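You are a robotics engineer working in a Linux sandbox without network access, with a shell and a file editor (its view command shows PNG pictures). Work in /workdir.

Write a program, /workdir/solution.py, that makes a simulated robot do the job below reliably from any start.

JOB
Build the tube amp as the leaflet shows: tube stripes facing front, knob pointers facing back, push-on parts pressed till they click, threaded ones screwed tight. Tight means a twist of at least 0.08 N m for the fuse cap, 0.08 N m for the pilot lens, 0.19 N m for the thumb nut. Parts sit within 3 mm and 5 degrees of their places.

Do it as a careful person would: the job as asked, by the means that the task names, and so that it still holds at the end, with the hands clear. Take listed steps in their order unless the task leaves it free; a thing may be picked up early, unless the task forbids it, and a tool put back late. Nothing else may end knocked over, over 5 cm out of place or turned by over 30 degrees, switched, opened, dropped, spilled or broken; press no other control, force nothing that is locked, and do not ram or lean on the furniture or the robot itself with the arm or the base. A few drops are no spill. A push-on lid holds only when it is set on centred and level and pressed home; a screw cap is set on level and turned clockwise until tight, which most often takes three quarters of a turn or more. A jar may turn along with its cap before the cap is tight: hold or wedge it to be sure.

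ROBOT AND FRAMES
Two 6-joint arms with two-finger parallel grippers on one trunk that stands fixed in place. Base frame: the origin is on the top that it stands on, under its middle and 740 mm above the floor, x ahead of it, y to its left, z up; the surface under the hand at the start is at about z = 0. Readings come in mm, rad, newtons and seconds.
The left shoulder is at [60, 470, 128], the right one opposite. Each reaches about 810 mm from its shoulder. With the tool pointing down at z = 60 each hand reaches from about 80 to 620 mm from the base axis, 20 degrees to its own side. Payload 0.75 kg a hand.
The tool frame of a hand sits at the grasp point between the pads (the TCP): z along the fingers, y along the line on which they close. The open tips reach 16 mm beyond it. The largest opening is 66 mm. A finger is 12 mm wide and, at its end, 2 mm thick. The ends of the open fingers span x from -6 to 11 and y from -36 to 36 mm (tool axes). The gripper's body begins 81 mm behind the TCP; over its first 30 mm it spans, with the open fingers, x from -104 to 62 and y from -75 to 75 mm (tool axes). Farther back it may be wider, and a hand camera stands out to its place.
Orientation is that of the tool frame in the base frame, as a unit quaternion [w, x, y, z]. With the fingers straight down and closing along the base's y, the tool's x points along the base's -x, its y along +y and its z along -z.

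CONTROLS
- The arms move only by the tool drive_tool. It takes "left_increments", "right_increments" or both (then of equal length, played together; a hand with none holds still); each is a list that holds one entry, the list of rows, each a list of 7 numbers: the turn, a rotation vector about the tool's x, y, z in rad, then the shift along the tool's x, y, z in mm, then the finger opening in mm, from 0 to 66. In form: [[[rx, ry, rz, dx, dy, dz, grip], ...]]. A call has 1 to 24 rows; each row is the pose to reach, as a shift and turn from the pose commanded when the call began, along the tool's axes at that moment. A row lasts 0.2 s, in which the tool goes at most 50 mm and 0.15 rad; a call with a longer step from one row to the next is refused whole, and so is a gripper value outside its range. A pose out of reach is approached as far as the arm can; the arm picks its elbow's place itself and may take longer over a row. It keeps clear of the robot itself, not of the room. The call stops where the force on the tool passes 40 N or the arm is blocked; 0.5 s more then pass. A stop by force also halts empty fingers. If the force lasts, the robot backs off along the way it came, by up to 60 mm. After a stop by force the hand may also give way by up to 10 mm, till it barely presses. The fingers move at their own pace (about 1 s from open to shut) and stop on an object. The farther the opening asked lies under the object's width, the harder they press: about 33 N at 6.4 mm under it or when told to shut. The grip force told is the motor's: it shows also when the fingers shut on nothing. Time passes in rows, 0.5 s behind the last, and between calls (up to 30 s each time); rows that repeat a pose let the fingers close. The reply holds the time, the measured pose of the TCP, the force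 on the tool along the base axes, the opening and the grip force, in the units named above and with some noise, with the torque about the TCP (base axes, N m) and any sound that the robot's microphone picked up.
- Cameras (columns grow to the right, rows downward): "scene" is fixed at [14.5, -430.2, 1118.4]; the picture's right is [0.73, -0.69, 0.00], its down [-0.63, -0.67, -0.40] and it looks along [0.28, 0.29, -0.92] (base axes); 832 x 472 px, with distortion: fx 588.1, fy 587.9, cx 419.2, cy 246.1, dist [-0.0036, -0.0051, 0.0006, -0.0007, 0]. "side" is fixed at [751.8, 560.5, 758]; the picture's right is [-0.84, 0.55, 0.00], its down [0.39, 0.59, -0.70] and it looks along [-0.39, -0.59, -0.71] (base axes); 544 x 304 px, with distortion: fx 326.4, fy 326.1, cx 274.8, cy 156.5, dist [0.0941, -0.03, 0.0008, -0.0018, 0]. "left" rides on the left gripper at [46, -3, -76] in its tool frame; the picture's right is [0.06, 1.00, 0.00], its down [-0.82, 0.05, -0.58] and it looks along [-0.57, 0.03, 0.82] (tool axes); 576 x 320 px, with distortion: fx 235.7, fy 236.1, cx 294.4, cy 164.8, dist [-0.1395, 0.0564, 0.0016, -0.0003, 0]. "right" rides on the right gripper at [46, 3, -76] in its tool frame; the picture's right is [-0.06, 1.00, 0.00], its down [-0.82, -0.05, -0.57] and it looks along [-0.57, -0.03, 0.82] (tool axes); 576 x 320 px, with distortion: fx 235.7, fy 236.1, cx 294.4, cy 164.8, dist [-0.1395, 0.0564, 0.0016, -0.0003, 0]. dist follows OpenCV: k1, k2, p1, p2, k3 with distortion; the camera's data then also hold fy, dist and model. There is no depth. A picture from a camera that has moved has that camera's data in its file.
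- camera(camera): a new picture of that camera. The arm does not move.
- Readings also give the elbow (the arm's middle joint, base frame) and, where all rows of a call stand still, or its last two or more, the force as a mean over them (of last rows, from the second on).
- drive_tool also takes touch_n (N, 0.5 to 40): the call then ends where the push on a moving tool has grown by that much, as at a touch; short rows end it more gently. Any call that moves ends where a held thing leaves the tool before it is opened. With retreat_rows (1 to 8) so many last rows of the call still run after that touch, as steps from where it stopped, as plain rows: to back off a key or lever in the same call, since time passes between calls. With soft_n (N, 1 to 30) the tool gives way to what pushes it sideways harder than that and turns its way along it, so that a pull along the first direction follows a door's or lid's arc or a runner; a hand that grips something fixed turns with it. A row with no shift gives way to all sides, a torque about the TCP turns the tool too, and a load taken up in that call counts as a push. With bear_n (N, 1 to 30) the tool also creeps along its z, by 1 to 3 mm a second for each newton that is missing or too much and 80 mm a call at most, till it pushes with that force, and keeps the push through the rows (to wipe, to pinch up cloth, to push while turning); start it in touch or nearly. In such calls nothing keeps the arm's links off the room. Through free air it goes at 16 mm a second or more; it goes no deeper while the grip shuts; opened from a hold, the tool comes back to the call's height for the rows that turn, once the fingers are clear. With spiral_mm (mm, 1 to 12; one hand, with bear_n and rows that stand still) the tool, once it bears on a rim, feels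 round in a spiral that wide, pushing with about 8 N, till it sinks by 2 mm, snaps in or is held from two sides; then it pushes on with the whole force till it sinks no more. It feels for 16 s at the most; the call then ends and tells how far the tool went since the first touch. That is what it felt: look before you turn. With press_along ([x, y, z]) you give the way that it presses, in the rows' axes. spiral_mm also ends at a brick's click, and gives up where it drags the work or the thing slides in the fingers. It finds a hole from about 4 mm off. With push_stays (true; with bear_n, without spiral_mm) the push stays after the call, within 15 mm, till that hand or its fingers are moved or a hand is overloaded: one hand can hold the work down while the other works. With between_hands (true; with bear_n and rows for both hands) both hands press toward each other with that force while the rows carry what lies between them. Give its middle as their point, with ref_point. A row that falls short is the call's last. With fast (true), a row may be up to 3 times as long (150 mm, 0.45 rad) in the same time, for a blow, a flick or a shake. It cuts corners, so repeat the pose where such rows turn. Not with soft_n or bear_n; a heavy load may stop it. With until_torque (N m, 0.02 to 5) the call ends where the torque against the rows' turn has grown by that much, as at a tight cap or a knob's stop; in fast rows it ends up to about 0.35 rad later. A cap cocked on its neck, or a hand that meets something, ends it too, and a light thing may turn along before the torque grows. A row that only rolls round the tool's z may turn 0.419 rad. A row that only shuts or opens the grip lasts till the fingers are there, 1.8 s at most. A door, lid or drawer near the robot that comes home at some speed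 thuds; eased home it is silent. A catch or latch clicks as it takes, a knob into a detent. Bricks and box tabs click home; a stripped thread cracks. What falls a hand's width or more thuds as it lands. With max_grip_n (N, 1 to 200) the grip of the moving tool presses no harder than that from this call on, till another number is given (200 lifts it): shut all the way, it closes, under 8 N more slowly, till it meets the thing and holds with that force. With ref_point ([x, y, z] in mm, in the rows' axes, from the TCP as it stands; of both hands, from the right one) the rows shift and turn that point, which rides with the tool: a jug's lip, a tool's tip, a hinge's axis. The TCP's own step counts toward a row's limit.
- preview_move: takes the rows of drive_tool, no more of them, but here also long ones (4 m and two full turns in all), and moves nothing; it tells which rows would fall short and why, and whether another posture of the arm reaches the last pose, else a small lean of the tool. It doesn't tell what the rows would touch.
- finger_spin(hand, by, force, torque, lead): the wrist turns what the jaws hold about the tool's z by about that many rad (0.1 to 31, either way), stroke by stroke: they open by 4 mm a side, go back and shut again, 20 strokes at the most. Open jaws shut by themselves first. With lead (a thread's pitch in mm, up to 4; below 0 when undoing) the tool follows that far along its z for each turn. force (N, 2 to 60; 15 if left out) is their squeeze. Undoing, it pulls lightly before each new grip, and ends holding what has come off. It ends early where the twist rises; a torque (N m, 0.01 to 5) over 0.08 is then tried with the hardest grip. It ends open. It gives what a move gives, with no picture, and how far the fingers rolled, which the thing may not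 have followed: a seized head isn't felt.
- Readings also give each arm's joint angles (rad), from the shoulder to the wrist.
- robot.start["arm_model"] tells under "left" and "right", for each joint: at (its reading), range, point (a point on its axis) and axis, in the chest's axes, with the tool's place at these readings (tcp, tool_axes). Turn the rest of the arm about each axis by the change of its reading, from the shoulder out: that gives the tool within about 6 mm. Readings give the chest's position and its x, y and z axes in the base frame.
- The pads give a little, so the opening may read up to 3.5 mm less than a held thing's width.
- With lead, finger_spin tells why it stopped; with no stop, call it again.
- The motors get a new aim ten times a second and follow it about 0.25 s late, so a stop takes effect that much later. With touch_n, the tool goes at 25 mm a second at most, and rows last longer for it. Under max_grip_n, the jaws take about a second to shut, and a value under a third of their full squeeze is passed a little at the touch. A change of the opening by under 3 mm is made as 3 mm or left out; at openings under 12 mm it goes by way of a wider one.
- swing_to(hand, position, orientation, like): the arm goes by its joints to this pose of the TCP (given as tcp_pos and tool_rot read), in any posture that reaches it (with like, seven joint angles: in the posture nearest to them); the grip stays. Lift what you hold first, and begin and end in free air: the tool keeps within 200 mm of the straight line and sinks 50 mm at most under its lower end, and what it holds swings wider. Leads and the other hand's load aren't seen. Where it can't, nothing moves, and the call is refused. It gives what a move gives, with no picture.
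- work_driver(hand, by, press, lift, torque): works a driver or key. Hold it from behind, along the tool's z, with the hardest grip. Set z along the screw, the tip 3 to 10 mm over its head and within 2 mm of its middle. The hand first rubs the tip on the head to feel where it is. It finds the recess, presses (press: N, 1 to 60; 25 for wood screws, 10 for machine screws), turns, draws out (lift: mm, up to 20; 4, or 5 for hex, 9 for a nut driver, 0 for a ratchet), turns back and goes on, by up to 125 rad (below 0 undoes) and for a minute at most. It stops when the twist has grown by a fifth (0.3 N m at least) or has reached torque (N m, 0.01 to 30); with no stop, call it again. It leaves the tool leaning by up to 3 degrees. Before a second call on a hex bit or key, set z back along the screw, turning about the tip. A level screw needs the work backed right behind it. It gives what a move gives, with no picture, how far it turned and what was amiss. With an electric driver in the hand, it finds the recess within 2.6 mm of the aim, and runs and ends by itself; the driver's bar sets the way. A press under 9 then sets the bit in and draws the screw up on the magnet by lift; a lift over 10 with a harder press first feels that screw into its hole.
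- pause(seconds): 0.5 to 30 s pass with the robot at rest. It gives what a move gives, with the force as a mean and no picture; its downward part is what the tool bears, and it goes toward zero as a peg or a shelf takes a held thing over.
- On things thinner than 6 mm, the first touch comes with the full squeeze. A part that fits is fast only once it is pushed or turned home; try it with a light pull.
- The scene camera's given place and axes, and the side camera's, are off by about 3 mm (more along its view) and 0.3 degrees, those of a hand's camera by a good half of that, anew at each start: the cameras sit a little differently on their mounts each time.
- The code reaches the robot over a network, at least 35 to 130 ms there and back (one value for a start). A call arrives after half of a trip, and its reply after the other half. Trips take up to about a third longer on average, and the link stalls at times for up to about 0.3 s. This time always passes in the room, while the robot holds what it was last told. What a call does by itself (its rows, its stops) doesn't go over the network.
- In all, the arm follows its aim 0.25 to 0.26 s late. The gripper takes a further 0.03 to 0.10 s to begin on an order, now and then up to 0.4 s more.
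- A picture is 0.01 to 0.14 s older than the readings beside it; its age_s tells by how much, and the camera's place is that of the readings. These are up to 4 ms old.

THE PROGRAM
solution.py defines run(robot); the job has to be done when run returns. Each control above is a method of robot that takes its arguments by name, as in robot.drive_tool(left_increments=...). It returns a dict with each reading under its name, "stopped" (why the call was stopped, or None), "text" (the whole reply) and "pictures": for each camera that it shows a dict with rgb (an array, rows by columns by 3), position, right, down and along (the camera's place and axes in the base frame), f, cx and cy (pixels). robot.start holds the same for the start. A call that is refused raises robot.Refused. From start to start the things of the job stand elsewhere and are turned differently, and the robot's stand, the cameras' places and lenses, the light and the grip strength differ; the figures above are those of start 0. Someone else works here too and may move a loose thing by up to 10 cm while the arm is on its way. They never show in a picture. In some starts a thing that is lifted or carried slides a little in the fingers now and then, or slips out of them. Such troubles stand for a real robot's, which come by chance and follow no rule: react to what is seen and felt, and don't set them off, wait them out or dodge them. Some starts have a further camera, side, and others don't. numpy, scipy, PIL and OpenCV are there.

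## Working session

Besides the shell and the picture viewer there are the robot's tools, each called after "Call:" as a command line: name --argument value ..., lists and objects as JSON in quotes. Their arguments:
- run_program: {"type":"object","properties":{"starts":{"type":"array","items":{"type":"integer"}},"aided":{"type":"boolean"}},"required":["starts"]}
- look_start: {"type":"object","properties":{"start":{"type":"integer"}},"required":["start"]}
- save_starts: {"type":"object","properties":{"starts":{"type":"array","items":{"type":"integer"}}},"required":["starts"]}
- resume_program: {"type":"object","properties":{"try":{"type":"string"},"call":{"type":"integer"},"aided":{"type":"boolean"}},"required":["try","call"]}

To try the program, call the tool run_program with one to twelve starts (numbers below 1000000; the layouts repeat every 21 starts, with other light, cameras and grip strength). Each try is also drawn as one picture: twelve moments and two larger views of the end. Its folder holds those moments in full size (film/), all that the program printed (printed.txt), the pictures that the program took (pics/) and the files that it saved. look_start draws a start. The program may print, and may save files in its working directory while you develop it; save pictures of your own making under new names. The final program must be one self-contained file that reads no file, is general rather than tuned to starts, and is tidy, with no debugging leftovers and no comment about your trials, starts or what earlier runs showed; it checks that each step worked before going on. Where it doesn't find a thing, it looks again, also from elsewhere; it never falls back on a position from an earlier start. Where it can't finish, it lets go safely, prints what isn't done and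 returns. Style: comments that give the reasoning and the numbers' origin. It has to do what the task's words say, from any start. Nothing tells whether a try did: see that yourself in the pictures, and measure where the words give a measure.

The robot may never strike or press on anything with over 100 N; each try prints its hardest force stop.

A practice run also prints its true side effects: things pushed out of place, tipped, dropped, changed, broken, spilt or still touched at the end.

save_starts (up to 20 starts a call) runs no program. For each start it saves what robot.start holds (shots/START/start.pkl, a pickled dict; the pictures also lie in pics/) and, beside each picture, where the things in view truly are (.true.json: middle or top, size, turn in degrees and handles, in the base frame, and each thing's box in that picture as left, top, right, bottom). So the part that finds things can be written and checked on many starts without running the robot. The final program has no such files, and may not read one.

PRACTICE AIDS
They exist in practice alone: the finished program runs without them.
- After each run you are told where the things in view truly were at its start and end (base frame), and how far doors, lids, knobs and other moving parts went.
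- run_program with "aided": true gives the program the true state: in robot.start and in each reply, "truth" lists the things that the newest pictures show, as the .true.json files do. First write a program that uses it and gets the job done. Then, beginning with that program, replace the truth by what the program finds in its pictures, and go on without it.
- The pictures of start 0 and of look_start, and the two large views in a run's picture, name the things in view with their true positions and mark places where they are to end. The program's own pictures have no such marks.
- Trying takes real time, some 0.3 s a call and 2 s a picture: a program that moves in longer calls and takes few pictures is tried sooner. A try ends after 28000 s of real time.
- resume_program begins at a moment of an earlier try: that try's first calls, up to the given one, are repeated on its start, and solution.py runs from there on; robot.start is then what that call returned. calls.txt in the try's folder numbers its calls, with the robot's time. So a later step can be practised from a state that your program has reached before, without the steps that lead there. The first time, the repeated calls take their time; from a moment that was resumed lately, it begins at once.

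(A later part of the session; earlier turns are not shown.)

```bash
cd /workdir && wc -l src/*.py && cat src/f_cell.py
```

```text
   172 src/a_geometry.py
    91 src/b_body.py
   257 src/c_view.py
   195 src/d_shapes.py
   186 src/e_arm.py
   345 src/e_things.py
   473 src/f_cell.py
   235 src/g_plan.py
   249 src/h_hands.py
   209 src/i_job.py
  2412 total
# ------------------------------------------------------------------------------------------------
# The work cell: what stands where, and ways through it
# ------------------------------------------------------------------------------------------------

TABLE = box((-150, 900), (-900, 900), (-100, 0))
# The table's top as the scene camera shows it, and the stretch of it on which the arms work well.
TOP_X, TOP_Y = (-70, 700), (-665, 560)
FIELD_X, FIELD_Y = (80, 580), (-580, 505)
HALVES = ((10, np.inf), (-np.inf, -10))  # the left arm's share of y and the right arm's
TALLEST = 110  # no loose part is higher: a tube in its ring reaches 103


def rod(start, end, radius):
    middle = aligned(pose(np.add(start, end) / 2), np.subtract(end, start))
    return Solid(middle, np.array([radius, radius, norm(np.subtract(end, start)) / 2]), True)


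class Cell:
    def __init__(self, robot):
        self.robot, self.ear = robot, Ear()
        self.arms = [Arm(robot, side, self.ear) for side in ("left", "right")]
        self.random = np.random.default_rng(1)
        # The trunk is a pole that rises from the origin and leans back by 0.3; each arm stands on a foot under its shoulder.
        # All are taken as wide as the robot itself keeps its arms off them.
        self.furniture = [TABLE, cylinder(0, 0, (0, 90), 55), rod((0, 0, 0), (-240, 0, 800), 52)]
        self.furniture += [cylinder(*arm.shoulder[:2], zs, radius) for arm in self.arms for zs, radius in (((0, 90), 120), ((0, 130), 92))]
        self.chassis = Stand(CHASSIS, [CHASSIS_BODY, *CHASSIS_FITTINGS])
        self.boards = [Stand(TUBE_BOARD, [BOARD_BODY, *TUBE_BOARD_FITTINGS]), Stand(KNOB_BOARD, [BOARD_BODY, *KNOB_BOARD_FITTINGS])]
        self.leaflet = Stand(LEAFLET, [LEAFLET_BODY])
        self.seats, self.parts = chassis_seats(self.chassis), []
        self.unseen = [box(FIELD_X, FIELD_Y, (0, STUD_TOP)), box((480, 700), (-660, -170), (0, 300))]  # may hold things not yet found
        self.last_seen = {}  # by kind, where a missing part last was
        self.mistakes = []  # kind and place of what looked like a part only from afar

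    def things(self, but=()):
        """The solids of all that stands on the table."""
        return [solid for thing in [self.chassis, *self.boards, self.leaflet, *self.parts] if thing not in but for solid in thing.solids()]

    def loose_solids(self, but=()):
        return [solid for part in self.parts if not part.seat and part not in but for solid in part.solids()]

    def solids(self, arm, but=()):
        """All that this arm must keep clear of."""
        other = self.other(arm)
        joints = [place_of(frame) for frame in joint_frames(other.shoulder, other.joints)]
        links = [rod(joints[1], joints[2], 50), rod(joints[2], joints[4], 50), box((-105, 65), (-78, 78), (-230, TIP)).moved(other.tool)]
        return self.furniture + links + self.things([*but, arm.part])

    def gaps(self, arm, joints, opening, solids, load=None):
        """The least gap between the solids and the arm, its hand and its load (spheres in tool axes)."""
        spheres = hand_spheres(opening) if load is None else np.vstack([hand_spheres(opening), load])
        links, radii = arm_spheres(arm.shoulder, joints)
        return np.minimum(clearance(solids, apply(arm.tool_at(joints), spheres[:, :3]), spheres[:, 3]),
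                          clearance(solids, links[..., 4:, :], radii[4:]))

    def route(self, arm, goal):
        """Joint angles, a row apart, on a free way to the goal. Ways grow from both ends, first upward and then
        at random, till two of them can be joined."""
        ends, solids = np.array([arm.joints, goal]), self.solids(arm)
        opening, load = (arm.width, arm.part.load) if arm.part else (max(arm.opening, arm.width), None)
        outline = BODY_SPHERES[:, :3] if load is None else np.vstack([BODY_SPHERES, load])[:, :3]
        end_gaps = [(group, self.gaps(arm, ends, opening, group, load)) for group in (solids, self.unseen)]

        def leg(start, end):
            """Steps that move no part of the hand by much more than 12 mm."""
            points = apply(arm.tool_at(np.linspace(start, end, 13)), np.vstack([outline, TIP * Z]))
            return np.linspace(start, end, int(norm(np.diff(points, axis=0), axis=-1).max()) + 2)[1:]

        def free(start, end, boldness):
            """The hand strays some 10 mm from a fast path; near the ends it may be as close to things as it is there."""
            path = leg(start, end)
            allowance = 0.2 * (1 - boldness) * norm(place_of(arm.tool_at(path))[:, None] - place_of(arm.tool_at(ends)), axis=-1) - 1.5
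            return all(np.all(self.gaps(arm, path, opening, group, load) >= np.minimum((gaps + allowance).min(1), 20 - 10 * boldness))
                       for group, gaps in end_gaps)

        def raised(joints, height):
            """The tool that much higher, or if that is out of reach, the wrist drawn in with its angles kept."""
            out = arm.joints_for(shift(z=height) @ arm.tool_at(joints))
            if joint_slack(out) > 0 and np.abs(out - joints).max() < 0.8:
                return out
            return np.clip(joints + height / 400 * np.array([0, -1, 0, 0, np.cos(joints[3]), 0]), JOINT_LOW, JOINT_HIGH)

        def stops():
            trees = [[[end]] for end in ends]
            if free(*ends, 0):
                return ends
            for n in range(400):
                tree, others, boldness = trees[n % 2], trees[1 - n % 2], min(n / 150, 1)
                if n < 8:
                    way, stop = tree[-1], raised(tree[-1][-1], 45)
                else:
                    way = tree[self.random.integers(len(tree))]
                    stop = raised(way[-1], self.random.uniform(0, 80)) + self.random.normal(0, self.random.uniform(0.02, 0.4), 6)
                if joint_slack(stop) >= 0 and free(way[-1], stop, boldness):
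                    tree.append(way + [stop])
                    for other in sorted(others, key=lambda other: norm(other[-1] - stop))[:4]:
                        if free(stop, other[-1], boldness):
                            return (tree[-1] + other[::-1])[::1 - 2 * (n % 2)]
            raise Trouble(f"no free way for the {arm.side} arm")

        way = stops()
        path = np.vstack([leg(start, end) for start, end in zip(way, way[1:])])
        # Three steps make a row in the open, one near things.
        row = np.cumsum(1 / np.clip(self.gaps(arm, path, opening, solids, load) // 8, 1, 3) + 1e-6).astype(int)
        return path[np.r_[np.diff(row, prepend=0)[:-1] > 0, True]]

    def travel(self, arm, joints):
        stopped = arm.follow(self.route(arm, joints), rest=1)
        if stopped:
            raise Trouble(f"the {arm.side} arm was stopped on its way: {stopped}")

    def other(self, arm):
        return self.arms[1 - self.arms.index(arm)]

    def park(self, arm):
        """Beside its own foot an arm is out of the other's way and out of the scene camera's view of the table."""
        joints = arm.joints_for(shift(200, np.sign(arm.shoulder[1]) * 560, 300) @ HAND_DOWN)
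        if np.abs(joints - arm.joints).max() > 0.15:
            self.travel(arm, joints)

    def viewpoints(self, arm, targets, distances, tilts, count=150):
        """Free postures that aim the hand's camera at one of the targets, from a distance and at an angle from
        straight above within these bounds. Gives their joint angles and camera poses."""
        n, random = 8000, self.random
        about = turn(Z, random.uniform(0, 2 * np.pi, n))
        cameras = about @ turn(Y, rad(random.uniform(*tilts, n))) @ turn(Z, random.uniform(0, 2 * np.pi, n)) @ HAND_DOWN
        aim = cameras[:, :3, :3] @ unit(np.array([0, -0.25, 1]))  # the fingers cover part of the picture's lower half
        cameras[:, :3, 3] = random.choice(np.reshape(targets, (-1, 3)), n) - aim * random.uniform(*distances, (n, 1))
        joints = arm.joints_for(cameras @ inv(arm.mount))
        keep = np.flatnonzero(joint_slack(joints) > 0.03)[:3 * count]
        if len(keep):
            keep = keep[self.gaps(arm, joints[keep], arm.opening, self.solids(arm) + self.unseen) >= 18][:count]
        return joints[keep], cameras[keep]

    def look_from_best(self, arm, joints, merits):
        """Takes a picture from the posture of the highest merit, less a little for the way there."""
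        for i in np.argsort(0.1 * np.abs(joints - arm.joints).max(1) - merits)[:8]:
            try:
                self.travel(arm, joints[i])
                return self.look(arm)
            except Trouble:
                continue
        raise Trouble(f"the {arm.side} arm finds no place to look from")

    def look(self, arm):
        """A picture by the hand's camera. Where it shows the chassis, that tells the arm's errors and
        how far the chassis has slid: a Kalman update of both."""
        view, chassis = arm.picture(), self.chassis
        if arm.part:
            arm.part.move(arm.tool @ arm.part.hold)

        def seen_through_errors():
            """The twist of the chassis that the picture would show for each error and each slide."""
            lever = carried(place_of(chassis.frame) - place_of(arm.tool @ arm.mount))
            return np.hstack([-lever @ arm.error_slopes(), np.eye(6)]), lever

        slopes, lever = seen_through_errors()
        doubt, unmodelled = block_diag(arm.doubt, chassis.doubt), lever @ VIEW_ERROR @ lever.T
        prior = slopes @ doubt @ slopes.T + unmodelled
        found = fit(view, CHASSIS, chassis.frame, 2 * prior, self.things()[1:])
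        # Right fits hit 60 to 90 percent of the marks, wrong ones under 40.
        view.tracked = found is not None and found.hits >= 40 and found.share >= 0.5
        if view.tracked:
            seen, noise = found.alone(chassis.frame, 2 * prior)
            noise += unmodelled + spread((0.25, 0.25, 0.05), 0.15)  # a model error, as for all things
            seen, errors, frame, change = inv(view.frame) @ nudged(chassis.frame, seen), arm.errors, chassis.frame, np.zeros(24)
            for _ in range(2):
                slopes, _ = seen_through_errors()
                gain = doubt @ slopes.T @ inv(slopes @ doubt @ slopes.T + noise)
                change = gain @ (twist_between(chassis.frame, arm.tool @ arm.mount @ seen) + slopes @ change)
                arm.errors, chassis.frame = errors + change[:18], nudged(frame, change[18:])
            doubt = (np.eye(24) - gain @ slopes) @ doubt
            arm.doubt, chassis.doubt = doubt[:18, :18], doubt[18:, 18:]
            arm.locate(view)
            for part in self.parts:
                if part is arm.part:
                    part.move(arm.tool @ part.hold)
                elif part.seat:
                    part.move(chassis.frame @ inv(frame) @ part.frame)
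        return view

    def slid(self):
        """Allows for the chassis having slid a little under a push."""
        self.chassis.doubt = self.chassis.doubt + spread((0, 0, 0.15), (0.4, 0.4, 0))

    def calibrate(self, arm):
        """Looks at the chassis from the postures that tell most about the arm's errors. Gives the views."""
        targets = apply(self.chassis.frame, grid((-120, 120), (-70, 40), 10).reshape(-1, 3) + PLATE * Z)
        joints, _ = self.viewpoints(arm, targets, (170, 300), (0, 50))
        views = []
        while sum(view.tracked for view in views) < 7:  # after seven the next view is foreseen within 0.5 mm
            if len(views) > 14:
                raise Trouble(f"the {arm.side} camera does not make out the chassis")
            news = [np.linalg.slogdet(np.eye(6) + inv(4 * VIEW_ERROR) @ slopes @ arm.doubt @ slopes.T)[1]
                    for slopes in map(arm.error_slopes, joints)]
            views.append(self.look_from_best(arm, joints, 0.4 * np.array(news)))
            joints = joints[np.abs(joints - arm.joints).max(1) > 0.15]
        return views

    def survey(self, arm, xs, ys, earlier=()):
        """Takes pictures till the table within these bounds has been seen three times from near, as far as the arm can."""
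        def sighted(camera):
            """Marks the points that lie in the picture's upper part or between the fingers."""
            x, y, z = np.moveaxis((points - camera[..., None, :3, 3]) @ camera[..., :3, :3], -1, 0)
            steep = camera[..., None, 2, 3] > 0.62 * np.sqrt(x * x + y * y + z * z)
            return steep & (z < 380) & (y > -0.62 * z) & (np.abs(x) < 1.1 * z) & ((y < -0.12 * z) | (y < 0.6 * z) & (np.abs(x) < 0.25 * z))

        points = self.places(xs, ys)[::5, ::5].reshape(-1, 3)
        points = points[clearance(self.obstacles(self.parts), points[:, None] + 10 * Z, 0) > 0]
        joints, cameras = self.viewpoints(arm, points, (210, 310), (0, 35), 300)
        sights, views = sighted(cameras), []
        wanted = np.maximum(3 * sights.any(0) - sum(sighted(view.frame) for view in earlier), 0)
        while len(views) < 15 and len(joints) and (wanted > 0).mean() > 0.04 and (sights * wanted).any():
            merits = (sights * wanted ** 2).sum(1)
            views.append(self.look_from_best(arm, joints, 3 * merits / merits.max()))
            wanted = np.maximum(wanted - sighted(views[-1].frame), 0)
            fresh = norm(place_of(cameras) - views[-1].eye, axis=1) > 70
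            joints, cameras, sights = joints[fresh], cameras[fresh], sights[fresh]
        return views

    def scene_views(self):
        for arm in self.arms:
            self.park(arm)
        return [View(self.ear.listen(self.robot.camera(camera="scene"))["pictures"]["scene"])]

    def get_to_know(self):
        """Finds chassis and boards in the scene camera's picture, learns the arms' errors and finds the parts."""
        scene = self.scene_views()
        self.chassis.search(scene, (180, 480), (-200, 120))
        self.chassis.doubt = np.zeros((6, 6))  # it defines the world till it is touched
        self.boards[0].search(scene, (240, 440), (140, 360))
        self.boards[1].search(scene, (240, 440), (-480, -280))
        self.unseen[0] = box(FIELD_X, FIELD_Y, (0, TALLEST))
        views = []
        for arm, half in zip(self.arms, HALVES):
            fresh = self.calibrate(arm) + self.survey(arm, FIELD_X, np.clip(FIELD_Y, *half))
            self.park(arm)
            for view in fresh:
                arm.locate(view)
            views += fresh
        self.leaflet.search([view for view in views if view.eye[1] < -150], (460, 580), (-480, -340), (-16, 17))
        self.find_parts(KINDS.values(), views, FIELD_X, FIELD_Y)
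        self.unseen = []
        lens = KINDS["pilot lens"]  # if it hides its dome, the fuse cap may have been taken for it
        if not all(self.inspect(part) for part in list(self.parts) if part.kind is lens):
            self.look_for(lens)

    def follow_stands(self):
        """Finds out by the scene camera whether someone has moved the chassis or a board, with all that is on it."""
        scene = self.scene_views()
        for stand in (self.chassis, *self.boards):
            (x, y, _), yaw, moved = place_of(stand.frame), np.degrees(yaw_of(stand.frame)), Stand(stand.shape, stand.body)
            stayed = moved.search(scene, (x - 4, x + 4), (y - 4, y + 4), (yaw, yaw + 1))
            if moved.search(scene, (x - 112, x + 112), (y - 112, y + 112), (yaw - 40, yaw + 41)) > 1.3 * stayed:
                for part in self.parts:
                    if stand.covers(part.core):
                        part.move(moved.frame @ inv(stand.frame) @ part.frame)
                stand.frame, stand.doubt = moved.frame, moved.doubt

    def missing(self, kind):
        return kind.count - sum(part.kind is kind for part in self.parts)

    def look_for(self, kind):
        """Surveys ever more of the table till no part of this kind is missing: first round the place where one was last seen."""
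        areas, views, place = [(FIELD_X, FIELD_Y), (TOP_X, TOP_Y)], [], self.last_seen.get(kind)
        if place is not None:  # it may have been moved by 100 mm, or have rolled
            areas.insert(0, (np.clip(place[0] + [-130, 130], *TOP_X), np.clip(place[1] + [-130, 130], *TOP_Y)))
        for xs, ys in areas:
            if not self.missing(kind):
                break
            known = self.unseen
            self.unseen = known + [box(xs, ys, (0, TALLEST))]
            try:
                for arm, half in zip(self.arms, HALVES):
                    if np.ptp(np.clip(ys, *half)) > 10:
                        self.park(self.other(arm))
                        views += self.survey(arm, xs, np.clip(ys, *half), views)
            finally:
                self.unseen = known
            for _ in range(3):
                for part in self.find_parts([kind], views, xs, ys) if views and self.missing(kind) else ():
                    self.inspect(part)
        for part in list(self.parts):  # it may be listed as something else
            if self.missing(kind) and not part.sure and part in self.parts:
                self.inspect(part)
        if not self.missing(kind):
            self.last_seen.pop(kind, None)

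    def floors(self, points):
        """The places under these points on which something may rest."""
        places = points * [1.0, 1, 0]
        for stand in (*self.boards, self.chassis):
            places[stand.covers(places), 2] = 2 * stand.body[0].half[2]
        return places

    def places(self, xs, ys):
        return self.floors(grid(xs, ys, 4))

    def rings(self, kind):
        """The seats in which the boards hold parts of this kind."""
        tubes, knobs = self.boards
        rings = {"small tube": (tubes, SMALL_RINGS, 10.5, 6), "power tube": (tubes, BIG_RINGS, 10, 14), "rectifier": (tubes, BIG_RINGS, 10, 14),
                 "fuse cap": (knobs, [FUSE_RING], 8.7, 21), "pilot lens": (knobs, [LENS_RING], 9, 7), "guard": (knobs, [(0, -60)], 20, 0)}
        board, places, height, depth = rings.get(kind.name, (None, [], 0, 0))
        return [Seat(kind, board, shift(*at, height), (depth,) * (depth > 0), 2) for at in places]

    def sockets(self, kind):
        """All seats in which a loose part of this kind may stand."""
        return self.rings(kind) + [seat for seat in self.seats if seat.kind is kind and not seat.fast]

    def obstacles(self, but=()):
        """The solids in which no part can be: all but the tops that it may rest on."""
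        fittings = [solid for board in self.boards for solid in board.solids()[1:]]
        return self.furniture[1:] + fittings + self.things([*but, *self.boards])

    def find_parts(self, kinds, views, xs, ys):
        """Adds the parts of these kinds that are missing from the list, as far as the views show them within the bounds. Gives them."""
        for stand in (*self.boards, self.leaflet):
            for view in views:
                if norm(view.eye - place_of(stand.frame)) < 450:
                    stand.refine(view, self.things([stand]))
        places, known = self.places(xs, ys), len(self.parts)
        weights = view_weights(views, places + 15 * Z, self.things())

        def plausibility(kind, frame):
            """Parts are laid out on their board, and what has proved a mistake is tried again only for want of anything better."""
            core = apply(frame, [kind.core * Z])[0]
            astray = self.boards[kind.board].solids()[0].distance(core) > 130
            return 0.75 ** astray * 0.6 ** sum(kind is mistaken and norm(place - core) < 15 for mistaken, place in self.mistakes)

        for kind in filter(self.missing, kinds):
            homes = [seat for seat in self.sockets(kind) if seat.part or seat not in self.seats]
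            found = seek(kind, views, places, weights, self.furniture + self.things(), homes, [seat.frame for seat in homes], self.random)
            for score, frame in sorted(((score * plausibility(kind, frame), frame) for score, frame in found), key=lambda find: -find[0]):
                if self.missing(kind) and score > 0.25 and kind.fits_among(self.loose_solids(), frame, 5):
                    self.parts.append(Part(kind, frame))
        return self.parts[known:]

    def look_closely(self, arm, part, earlier):
        """A picture of the part from near, from another side than the earlier ones and so that its ends and mark show."""
        joints, cameras = self.viewpoints(arm, part.core, (125, 190), (0, 66))
        eyes, others = place_of(cameras), [solid for solid in self.things([part]) if solid.half.min() > 5]

        def shown(points, cameras):
            hidden = [np.any([solid.hides(points, eye, 3) for solid in others], 0) for eye in place_of(cameras)]
            return arm.would_show(cameras, points) & ~np.array(hidden, bool).reshape(len(cameras), len(points))

        def mark_shown(cameras):
            """For each camera and each spin of the part: how squarely the mark would show, from 0 to 1."""
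            frames = part.frame @ turn(Z, rad(np.arange(0, 360, 15)))
            middles = apply(frames, [part.kind.shape.mark[:, :3].mean(0)])[:, 0]
            square = np.clip(3 * part.kind.shape.facing_mark(apply(inv(frames), place_of(cameras))).T - 1.1, 0, 1)
            return square * shown(middles, cameras) * (middles[:, 2] > part.core[2] - 45)

        sights = unit(eyes - part.core)
        apart = np.min([angle_between(sights, view.eye - part.core) for view in earlier] + [np.full(len(eyes), rad(55))], 0)
        slant = np.abs(np.sin(2 * angle_between(sights, axis_of(part.frame))))
        whole = shown(apply(part.frame, np.r_[part.kind.spheres[:, :3], [part.kind.core * Z]]), cameras).mean(1)
        # Only its end faces tell which way round a can lies, and at a grazing angle each of them is a mirror.
        ends = apply(part.frame, np.outer([0, part.kind.height], Z))
        square = np.clip(unit(eyes[:, None] - ends) @ axis_of(part.frame) * [-1, 1] / 0.6, 0, 1) * shown(ends, cameras)
        merits = 2 * apart + slant + 4 * whole + 2 * square.max(1) - norm(eyes - part.core, axis=1) / 150
        if isinstance(part.shape, Marked):
            merits += 5 * mark_shown(cameras)[:, 0]
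        elif part.kind.marked:
            searched = mark_shown(np.reshape([view.frame for view in earlier], (-1, 4, 4))).max(0, initial=0)
            merits += 10 * np.maximum(mark_shown(cameras) - searched, 0).mean(1)
        view = self.look_from_best(arm, joints, merits)
        for board in self.boards:
            if not part.seat and board.solids()[0].distance(part.core) < 80:
                self.follow_board(board, view)
        return view

    def follow_board(self, board, view, view_doubt=None):
        """A board shifts whenever something on it is taken or touched, in all by 10 mm and more."""
        doubt = board.doubt
        board.doubt = doubt + spread((0, 0, 0.5), (1.5, 1.5, 0))
        if board.refine(view, self.things([board]), view_doubt) is None:
            board.doubt = doubt

    def nearest_arm(self, point):
        return min(self.arms, key=lambda arm: norm(point - arm.shoulder))

    def examine(self, part, views):
        """Finds the part's pose in close views. Gives its likeness plus the share of its edges that are hit, by how much
        it beats every quite different pose, and how clearly its mark shows."""
        kind, others = part.kind, self.things([part])
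        places = self.places(*(part.core[:2, None] + [-8, 8]))
        # A loose neighbour that seems to be in its way may itself be wrongly placed.
        solids = [TABLE] + self.things([other for other in self.parts if not kind.fits_among(other.solids(), part.frame, 3)])
        sockets = self.sockets(kind)
        guesses = [part.frame] + [seat.frame for seat in sockets if norm(place_of(seat.frame) + kind.core * Z - part.core) < 25]
        guesses += [kind.flipped(frame) for frame in guesses if kind.round]
        found = seek(kind, views, places, view_weights(views, places + 15 * Z, others), solids, sockets, guesses, self.random)
        score, frame = found[0]
        rival = max([other for other, way in found if axis_of(way) @ axis_of(frame) < 0.5], default=0)
        part.frame, part.doubt = frame, spread(4, 2)
        share, mark = part.match(views, others)
        return score + share, score - rival, mark

    def inspect(self, part):
        """Takes close pictures till the part's pose is beyond doubt. Says whether it is there, and else drops it from the list."""
        arm = self.nearest_arm(part.core)
        self.park(self.other(arm))
        views = [self.look_closely(arm, part, [])]
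        while len(views) < (7 if part.kind.marked else 5):
            views.append(self.look_closely(arm, part, views))
            score, lead, mark = self.examine(part, views)
            clear = lead > 0.08 and mark > CLEAR_MARK + 0.05 or len(views) > 3 and mark > CLEAR_MARK
            if clear and score > part.kind.clutter + 0.15 or len(views) > 2 and score < 0.8:
                break
        if mark < CLEAR_MARK:
            part.shape = part.kind.shape
        if score < part.kind.clutter:
            self.mistakes.append((part.kind, part.core))
        if self.is_twin(part, views, score):
            return False
        if score < part.kind.clutter:
            self.unseen += part.solids() if score > 0.85 else []  # something may be there all the same
            self.lose(part)
            return False
        if self.is_neighbour(part, views, score):
            self.mistakes.append((part.kind, part.core))
            self.lose(part)
            return False
        part.straighten()
        part.sure = part.checked = True
        return True

    def read_mark(self, part):
        """Takes close pictures of a seated part till its mark shows. Gives how far that is turned from its place, or None."""
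        arm, views = self.nearest_arm(apply(part.seat.frame, [(0, -150, 100)])[0]), []  # a stripe shows only from the front
        self.park(self.other(arm))
        while len(views) < 4:
            views.append(self.look_closely(arm, part, views))
            expected, part.frame, part.doubt = part.frame, part.seat.frame, spread(0.7, 0.7)
            if part.match(views, self.things([part]))[1] > CLEAR_MARK and len(views) > 1:
                return yaw_of(inv(part.seat.frame) @ part.frame)
            if not part.oriented:
                part.frame, part.shape = expected, Marked(part.kind.shape)
        return None

    def is_twin(self, part, views, score):
        """Whether the close views show the part's twin rather than itself. If so, it changes names with one of that kind."""
        kind = KINDS.get(part.kind.twin)
        if not kind or part.sure or sum(other.sure for other in self.parts if other.kind is kind) == kind.count:
            return False
        twin, index = part.taken_for(kind), self.parts.index(part)
        self.parts[index] = twin
        twin.sure = self.examine(twin, views)[0] > max(score, kind.clutter)
        if not twin.sure:
            self.parts[index] = part
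        elif self.missing(kind) < 0:
            index = next(i for i, other in enumerate(self.parts) if other.kind is kind and not other.sure)
            self.parts[index] = self.parts[index].taken_for(part.kind)
        return twin.sure

    def is_neighbour(self, part, views, score):
        """Whether another listed part fills its place and fits the close views better."""
        def in_way(other):
            return not other.seat and not part.kind.fits_among(other.solids(), part.frame, 4)

        listed = self.parts
        self.parts = [other for other in listed if other is not part]  # or it would hide the other one
        better = not part.sure and any(in_way(other) and self.examine(other, views)[0] > score and in_way(other) for other in self.parts)
        self.parts = listed
        return better

    def lose(self, part):
        self.parts.remove(part)
        part.seat = None
        if part.sure or part.kind not in self.last_seen:
            self.last_seen[part.kind] = part.core
```

```bash
cd /workdir && cat src/e_things.py
```

```text
# ------------------------------------------------------------------------------------------------
# Things: finding them in pictures and keeping track of them
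# ------------------------------------------------------------------------------------------------

MODEL_ERROR = spread(0.3, 0.15)  # edges are never quite where a model has them
SIZE_ERROR = 0.015  # blur makes dark things look smaller and light ones larger, and so misleads on their distance
FAINT_MARK, CLEAR_MARK = 0.35, 0.6  # seen from in front a mark scores 0.65 to 0.8; seen from the side it scores less and misleads


def grid(xs, ys, step):
    """Rows and columns of points on the table."""
    return np.stack(np.meshgrid(np.arange(xs[0], xs[1] + 1e-6, step), np.arange(ys[0], ys[1] + 1e-6, step), [0.0]), -1)[:, :, 0]


class Thing:
    """Something rigid, with its pose and the covariance of that pose's twist."""

    def __init__(self, shape, body, frame=None, doubt=None):
        self.shape, self.body, self.frame, self.doubt = shape, body, frame, doubt

    def solids(self):
        return [] if self.frame is None else [solid.moved(self.frame) for solid in self.body]

    def refine(self, view, solids, view_doubt=None):
        """A Kalman update from one picture. Gives the share of the thing's marks that were hit, or None if it isn't in view."""
        lever = carried(place_of(self.frame) - view.eye)
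        outer = lever @ (view.doubt if view_doubt is None else view_doubt) @ lever.T + MODEL_ERROR
        sight = np.r_[0, 0, 0, place_of(self.frame) - view.eye]
        outer += np.outer(sight, sight) * SIZE_ERROR ** 2
        prior = 2 * (self.doubt + outer)
        found = fit(view, self.shape, self.frame, prior, solids)
        if found is not None and found.share >= 0.5:
            twist, noise = found.alone(self.frame, prior)
            gain = self.doubt @ inv(self.doubt + noise + outer)
            self.frame, self.doubt = nudged(self.frame, gain @ twist), (np.eye(6) - gain) @ self.doubt
        return found and found.share


class Stand(Thing):
    """The chassis, a board or the leaflet: it stands flat on the table and may slide when it is pushed."""

    def covers(self, points):
        """Whether these points lie over or under its body."""
        return self.solids()[0].distance(points * [1, 1, 0] + BOARD_TOP / 2 * Z) < 0

    def search(self, views, xs, ys, yaws=(0, 360)):
        """Tries every place and turn within these bounds, then the best ones more finely."""
        def best(places, yaws, blur):
            results = []
            for yaw in yaws:
                scores = evidence(views, self.shape, pose(places) @ turn(Z, yaw), np.ones((len(views), len(places))), blur)
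                results.append((scores.max(), yaw, places[scores.argmax()]))
            return sorted(results, key=lambda result: -result[0])

        rough, near = best(grid(xs, ys, 8).reshape(-1, 3), rad(np.arange(*yaws, 4)), 2.0), grid((-8, 8), (-8, 8), 2).reshape(-1, 3)
        score, yaw, place = max((best(place + near, yaw + rad(np.arange(-3, 3.1)), 1.0)[0] for _, yaw, place in rough[:8]),
                                key=lambda result: result[0])
        self.frame, self.doubt = pose(place) @ turn(Z, yaw), spread((0.02, 0.02, 1.5), (6, 6, 0.1))
        return score


@dataclass(eq=False)
class Kind:
    name: str
    count: int
    board: int  # on which of the two it is laid out
    core: float  # the height of a point deep in the part ...
    paint: str  # ... that shows this paint from every side
    sections: tuple  # its bulk as cylinders: z from, z to, radius
    rests: tuple  # the angles of its axis from the vertical at which it can lie
    grips: tuple  # where along it the fingers may take it
    width: float  # between the fingers
    clutter: float = 0.96  # the most that rings, shadows and glints score as this part in close pictures
    twin: str = ""  # what it may be taken for from afar

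    def __post_init__(self):
        self.shape = SHAPES[self.name]
        self.round = isinstance(self.shape, Turned)
        self.body = [cylinder(0, 0, (low, high), radius) for low, high, radius in self.sections] if self.round else [GUARD_BODY]
        self.height = self.sections[-1][1]
        self.marked = self.round and self.shape.mark is not None
        self.size = max(self.core, self.height - self.core, self.sections[-1][2])
        # Spheres that fill it: rows of x, y, z and radius.
        if self.round:
            rows = []
            for low, high, radius in self.sections:
                small = min(radius, (high - low) / 2)
                around = np.unique((ring(0, 0, 0, radius - small, count=8)[:, :2]).round(3), axis=0)
                rows += [(*at, z, small) for z in np.linspace(low + small, high - small, int((high - low - 1) / small)) for at in around]
            self.spheres = np.array(rows)
        else:
            self.spheres = np.array([(x, y, 4, 4) for x in np.linspace(-114, 114, 20) for y in (-19, 0, 19)])
        # The tool's poses on it, by grip and by spin about its axis. A grip is a place on the part, a lean of the
        # hand about the line on which the fingers close, and a depth between the fingers.
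        places = [h * Z for h in self.grips] if self.round else [(x, 0, 4) for x in self.grips]
        ways = list(itertools.product(places, range(-150, 151, 15)))
        if self.round and self.height < 40:  # where a small part stands on its head, the tips must stay off the table
            ways += itertools.product([(self.height - 11) * Z], range(135, 226, 15))
        grips = np.array([pose(place) @ turn(Y, rad(lean)) @ HAND_DOWN @ shift(-PAD, 0, -depth) for place, lean in ways for depth in (5, 10)])
        self.opening, self.spins = self.width + 10, 36 if self.round else 2
        hand = hand_spheres(self.opening)
        grips = grips[clearance(self.body, apply(grips, hand[:, :3]), hand[:, 3]) > 2.5]
        self.grasps = self.spun(np.arange(self.spins)) @ grips[:, None]

    def spun(self, steps):
        return turn(Z, steps * 2 * np.pi / self.spins)

    def flipped(self, frames):
        """These poses with the part's ends swapped."""
        return frames @ shift(z=self.height) @ turn(X, np.pi)

    def fits_among(self, solids, frames, slack):
        """Whether a part in these poses is clear of the solids."""
        return clearance(solids, apply(frames, self.spheres[:, :3]), self.spheres[:, 3]) > -slack

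    def rest_height(self, pitch):
        """How high the core is when the part rests on a flat top at this angle."""
        return max((self.core - z) * np.cos(pitch) + radius * np.sin(pitch) for low, high, radius in self.sections for z in (low, high))


# In the order of the search: what is told apart most easily comes first and then stands in the way of mistakes.
ANY_WAY = (0, 60, 90, 120, 150, 180)
LEANING = (0, 70, 90, 110)  # a long part that has toppled may lean on a ring with either end
KINDS = {kind.name: kind for kind in (
    Kind("shield", 3, 0, 31, "red", ((0, 62, 14.8),), (0, 90, 180), (50, 40, 30), 28.6),
    Kind("capacitor", 2, 0, 38, "blue", ((0, 76, 13.6),), (0, 90, 180), (64, 52, 38), 27.2),
    Kind("thumb nut", 2, 1, 9, "brass", ((0, 4, 7), (4, 14, 12.8)), (0, 90, 180), (9, 11), 25.6),
    Kind("guard", 1, 1, 8, "grey", ((0, 8, 118),), (0,), (-50, -25, 0, 25, 50), 46),
    Kind("rectifier", 1, 0, 56, "dark", ((0, 14, 9), (14, 34, 16), (34, 85, 14.4)), LEANING, (62, 52, 44), 28.8, twin="power tube"),
    Kind("power tube", 2, 0, 60, "dark", ((0, 14, 9), (14, 34, 16), (34, 93, 14.4)), LEANING, (70, 58, 44), 28.8, twin="rectifier"),
    Kind("small tube", 3, 0, 46, "grey", ((0, 7, 6), (7, 55, 10.5)), LEANING, (38, 30), 21),
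    Kind("knob", 3, 1, 11, "grey", ((0, 18, 11.5),), (0, 95, 180), (9, 12), 21.4, clutter=1.2),
    Kind("pilot lens", 1, 1, 15, "green", ((0, 7, 6), (7, 18, 11.7), (18, 24.6, 5)), ANY_WAY, (12.5,), 23.4, 0.88, "fuse cap"),
    Kind("fuse cap", 1, 1, 28, "grey", ((0, 21.3, 3), (21.3, 35, 12.1)), ANY_WAY[1:], (28,), 24.2, twin="pilot lens"),
)}


class Part(Thing):
    def __init__(self, kind, frame):
        super().__init__(kind.shape, kind.body, frame, spread(4, 2))
        self.kind = kind
        self.sure = False  # whether close pictures have shown that it is of this kind ...
        self.checked = False  # ... and, since the last trouble, where it is
        self.hold = None  # its pose in the tool's frame while it is held
        self.seat = None  # where it has been set in on the chassis
        self.origin = None  # the seat or place that it was last taken from

    @property
    def core(self):
        return place_of(self.frame) + self.kind.core * axis_of(self.frame)

    @property
    def oriented(self):
        """Whether its turn about its axis is known, as far as that matters."""
        return not self.kind.marked or isinstance(self.shape, Marked)

    @property
    def load(self):
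        """Its spheres in the axes of the tool that holds it."""
        return np.c_[apply(self.hold, self.kind.spheres[:, :3]), self.kind.spheres[:, 3]]

    def refine(self, view, solids, view_doubt=None):
        """Only the mark tells how a round part is turned about its axis; without it the fit drifts round by degrees."""
        before, share = self.frame, super().refine(view, solids, view_doubt)
        if isinstance(self.shape, Marked) and not self.shape.shows(apply(inv(before), [view.eye])[0]):
            self.frame = self.frame @ turn(Z, -yaw_of(inv(before) @ self.frame))
        return share

    def taken_for(self, kind):
        """A part of another kind in its place."""
        return Part(kind, self.frame @ shift(z=self.kind.core - kind.core))

    def straighten(self):
        """What stands or lies nearly straight does so exactly: the table tells that better than the pictures."""
        axis = axis_of(self.frame)
        for rest in (Z, -Z, unit(axis * [1, 1, 0])):
            if angle_between(axis, rest) < rad(4):
                self.frame = aligned(self.frame @ shift(z=self.kind.core), rest) @ shift(z=-self.kind.core)

    def move(self, frame):
        turned = np.kron(np.eye(2), frame[:3, :3] @ self.frame[:3, :3].T)
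        self.frame, self.doubt = frame, turned @ self.doubt @ turned.T

    def loosen(self, degrees, mm, frame=None):
        """Allows for a turn and a shift that no picture has shown yet: about the core, or along the axes of a frame."""
        frame = pose(self.core) if frame is None else frame
        lever = carried(place_of(self.frame - frame)) @ np.kron(np.eye(2), frame[:3, :3])
        self.doubt = self.doubt + lever @ spread(degrees, mm) @ lever.T

    def find_mark(self, views, solids):
        """Turns the pose about the part's axis till the stripe or pointer meets the pictures'. Gives how well it does, up to 1."""
        shape = self.kind.shape
        frames = self.frame @ turn(Z, rad(np.arange(0, 360, 2)))
        total, count = 0, 0.3
        for view in views:
            uv, across = view.normals(shape.mark, inv(frames) @ view.frame)
            seen = shape.facing_mark(apply(inv(frames), [view.eye])[:, 0]) > 0.3
            seen &= view.sees(apply(frames, shape.mark[:, :3]), solids).all(1)
            # Both of its edges must be there, for one alone may be a highlight's.
            total += seen * view.agreement(view.slopes(0.8), uv, across, shape.mark[:, 6]).reshape(len(frames), 2, -1).mean(2).min(1)
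            count += seen
        best = np.argmax(total / count)
        if (total / count)[best] > FAINT_MARK:
            self.frame, self.shape = frames[best], Marked(shape)
            self.doubt[:3, :3] += np.outer(axis_of(self.frame), axis_of(self.frame)) * rad(3) ** 2
        return (total / count)[best]

    def match(self, views, solids):
        """Fits the part and its mark to close views. Gives the share of its edges that are hit, and how clearly the mark shows."""
        self.shape = self.kind.shape
        share = np.median([self.refine(view, solids) or 0 for view in views])
        mark = self.find_mark(views, solids) if self.kind.marked else 1
        if isinstance(self.shape, Marked):
            for view in views:
                self.refine(view, solids)
        return share, mark


@dataclass(eq=False)
class Seat:
    """Where a part is to go: a socket of the chassis, a ring of a board, or just a place on the table."""
    kind: Kind
    stand: Stand
    spot: np.ndarray  # the part's pose in the stand's frame once it is home
    rims: tuple = ()  # how high above home it is where it has to get past an edge, from the top down
    play: float = 0.0  # how high it stays till it is pressed or screwed home
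    threaded: bool = False
    part: Part = None
    fast: bool = False

    @property
    def depth(self):
        return max(self.rims, default=0)

    @property
    def sleeve(self):
        """Whether the part goes over another one, as a shield does over its tube."""
        return len(self.rims) > 1

    @property
    def filled(self):
        return self.part is not None and self.part.seat is self

    @property
    def frame(self):
        return self.spot if self.stand is None else self.stand.frame @ self.spot

    def holds(self, frames):
        """Whether a part in these poses stands in it, if only loosely or on its head."""
        frames = np.where(frames[..., 2:3, 2:3] > 0, frames, self.kind.flipped(frames))
        x, y, z = np.moveaxis(place_of(inv(self.frame) @ frames), -1, 0)
        return (np.hypot(x, y) < 6) & (z > -6) & (z < self.depth + 4) & (axis_of(frames)[..., 2] > 0.85)


def chassis_seats(chassis):
    """The leaflet's steps 2 to 9, in its order. Heights are those of the part's lower end: at home, and at each edge that it must get past."""
    rows = [("fuse cap", [FUSE_AT], 57.7, [FUSE_TOP], 4, True),
            ("pilot lens", [LENS_AT], 59, [LENS_TOP], 4, True),
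            ("knob", KNOBS_AT, 59, [SHAFT_TOP], 1, False),
            ("small tube", SMALL_AT, 58.5, [SMALL_TOP], 1, False),
            ("shield", SMALL_AT, 56, [110, SMALL_TOP], 2, False),
            ("capacitor", CLAMPS_AT, 56, [CLAMP_TOP], 1, False),
            ("power tube", OCTALS_AT[:2], 57, [OCTAL_TOP], 1, False),
            ("rectifier", OCTALS_AT[2:], 57, [OCTAL_TOP], 1, False),
            ("guard", [(0, 0)], POST_TOP, [STUD_TOP], 0, False),
            ("thumb nut", POSTS_AT, 168, [STUD_TOP], 4, True)]
    return [Seat(KINDS[name], chassis, shift(*at, home), tuple(np.subtract(rims, home)), play, threaded)
            for name, places, home, rims, play, threaded in rows for at in places]


def evidence(views, shape, frames, weights, blur):
    """The likeness over all views. A view counts by its weight; what few views show counts less."""
    total, count = np.zeros(len(frames)), np.full(len(frames), 0.3)
    for view, weight in zip(views, weights):
        some = weight > 0
        if some.any():
            score, share = likeness(view, shape, frames[some], blur)
            total[some] += weight[some] * share * score
            count[some] += weight[some] * share
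    return total / count


def view_weights(views, points, solids):
    """How much each view tells about each point: nothing if it is hidden or far, and less from beyond 300 mm."""
    big, weights = [solid for solid in solids if solid.half.min() > 12], []
    for view in views:
        weight = np.minimum(300 / norm(points - view.eye, axis=-1), 1) ** 2
        weight[weight < 0.45] = 0
        weight[weight > 0] *= view.sees(points[weight > 0], big)
        weights.append(weight)
    return np.array(weights)


def promising(kind, views, cores, weights):
    """How promising each place for a core is: all views should show its paint there, among edges of every direction."""
    total = 0
    for view, weight in zip(views, weights):
        slopes, scale = view.slopes(1.3).astype(np.float32), min(0.5 * kind.size, 12) * view.focal[0] / 300
        xx, xy, yy = (cv2.GaussianBlur(slopes[..., i] * slopes[..., j], (0, 0), scale) for i, j in ((0, 0), (0, 1), (1, 1)))
        corner = np.sqrt(np.maximum(xx + yy - (kind.size < 30) * np.hypot(xx - yy, 2 * xy), 0))  # a long part's edges are parallel
        painted = cv2.GaussianBlur((view.paints >> PAINTS.index(kind.paint) & 1).astype(np.float32), (0, 0), 2)
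        total = total + weight * view.lookup(corner * (0.15 + painted ** 2), view.project(cores))
    return total / (weights.sum(0) + 0.5)


def seek(kind, views, places, weights, solids, sockets, guesses, random):
    """Seeks parts of a kind that rest on a grid of places or near one of the guessed poses. They are clear of the solids,
    or stand in one of the sockets. The weights are those of view_weights for the places. Gives scores and poses, the best first."""
    to_origin = shift(z=-kind.core)
    heights = np.array([kind.rest_height(pitch) for pitch in rad(kind.rests)])
    starts = [(frame @ inv(to_origin), view_weights(views, apply(frame, [kind.core * Z]), solids)[:, 0]) for frame in guesses]
    for pitch, height, promise in zip(rad(kind.rests), heights, promising(kind, views, places + heights[:, None, None, None] * Z, weights[:, None])):
        cores = places + height * Z
        promise[promise > 0] *= clearance(solids, cores[promise > 0][:, None], 0) > 3
        promise *= promise >= 0.6 * cv2.dilate(promise, np.ones((9, 9)))  # so that one bold thing can't take all tries
        best = np.unravel_index(np.argsort(-promise, None)[:min(int(6000 / kind.size), np.count_nonzero(promise))], promise.shape)
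        turns = 1 if kind.round and np.sin(pitch) < 0.01 else int(kind.size)
        frames = (pose(cores[best][:, None]) @ turn(Z, np.arange(turns) * 2 * np.pi / turns) @ turn(Y, pitch)).reshape(-1, 4, 4)
        tried = np.repeat(weights[:, best[0], best[1]], turns, 1)
        scores = evidence(views, kind.shape, frames @ to_origin, tried, 2.0)
        left = kind.fits_among(solids, frames @ to_origin, 6 if kind.round else 30)
        for _ in range(4 + 3 * kind.count):
            if left.any():
                i = np.flatnonzero(left)[scores[left].argmax()]
                starts.append((frames[i], tried[:, i]))
                left &= (norm(place_of(frames) - place_of(frames[i]), axis=1) > 12) | (axis_of(frames) @ axis_of(frames[i]) < 0)
    if not starts:
        return []

    # Each start climbs by random steps that get smaller.
    frames, weights = (np.array(column) for column in zip(*starts))
    for step, blur in ((2.0, 2.0), (2.0, 2.0), (1.5, 2.0), (1.5, 1.3), (1.0, 1.3), (0.7, 1.0), (0.4, 1.0)):
        twists = random.normal(0, step * np.r_[np.array([0.7, 0.7, 1]) / kind.size, 1, 1, 0.7], (len(frames), 40, 6))
        # Along its length a long part looks much the same, the guard even from stripe to stripe.
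        twists[:, 20:, 3:] += frames[:, None, :3, 2 * kind.round] * random.normal(0, step * kind.size / 12, (len(frames), 20, 1))
        twists[:, 0] = 0
        tried = nudged(frames[:, None], twists)
        scores = evidence(views, kind.shape, tried.reshape(-1, 4, 4) @ to_origin, np.repeat(weights.T, 40, 1), blur).reshape(-1, 40)
        scores -= ~np.any([kind.fits_among(solids, tried @ to_origin, 4)] + [seat.holds(tried @ to_origin) for seat in sockets], 0)
        frames, scores = tried[np.arange(len(frames)), scores.argmax(1)], scores.max(1)
    return [(scores[i], frames[i] @ to_origin) for i in np.argsort(-scores)]
```

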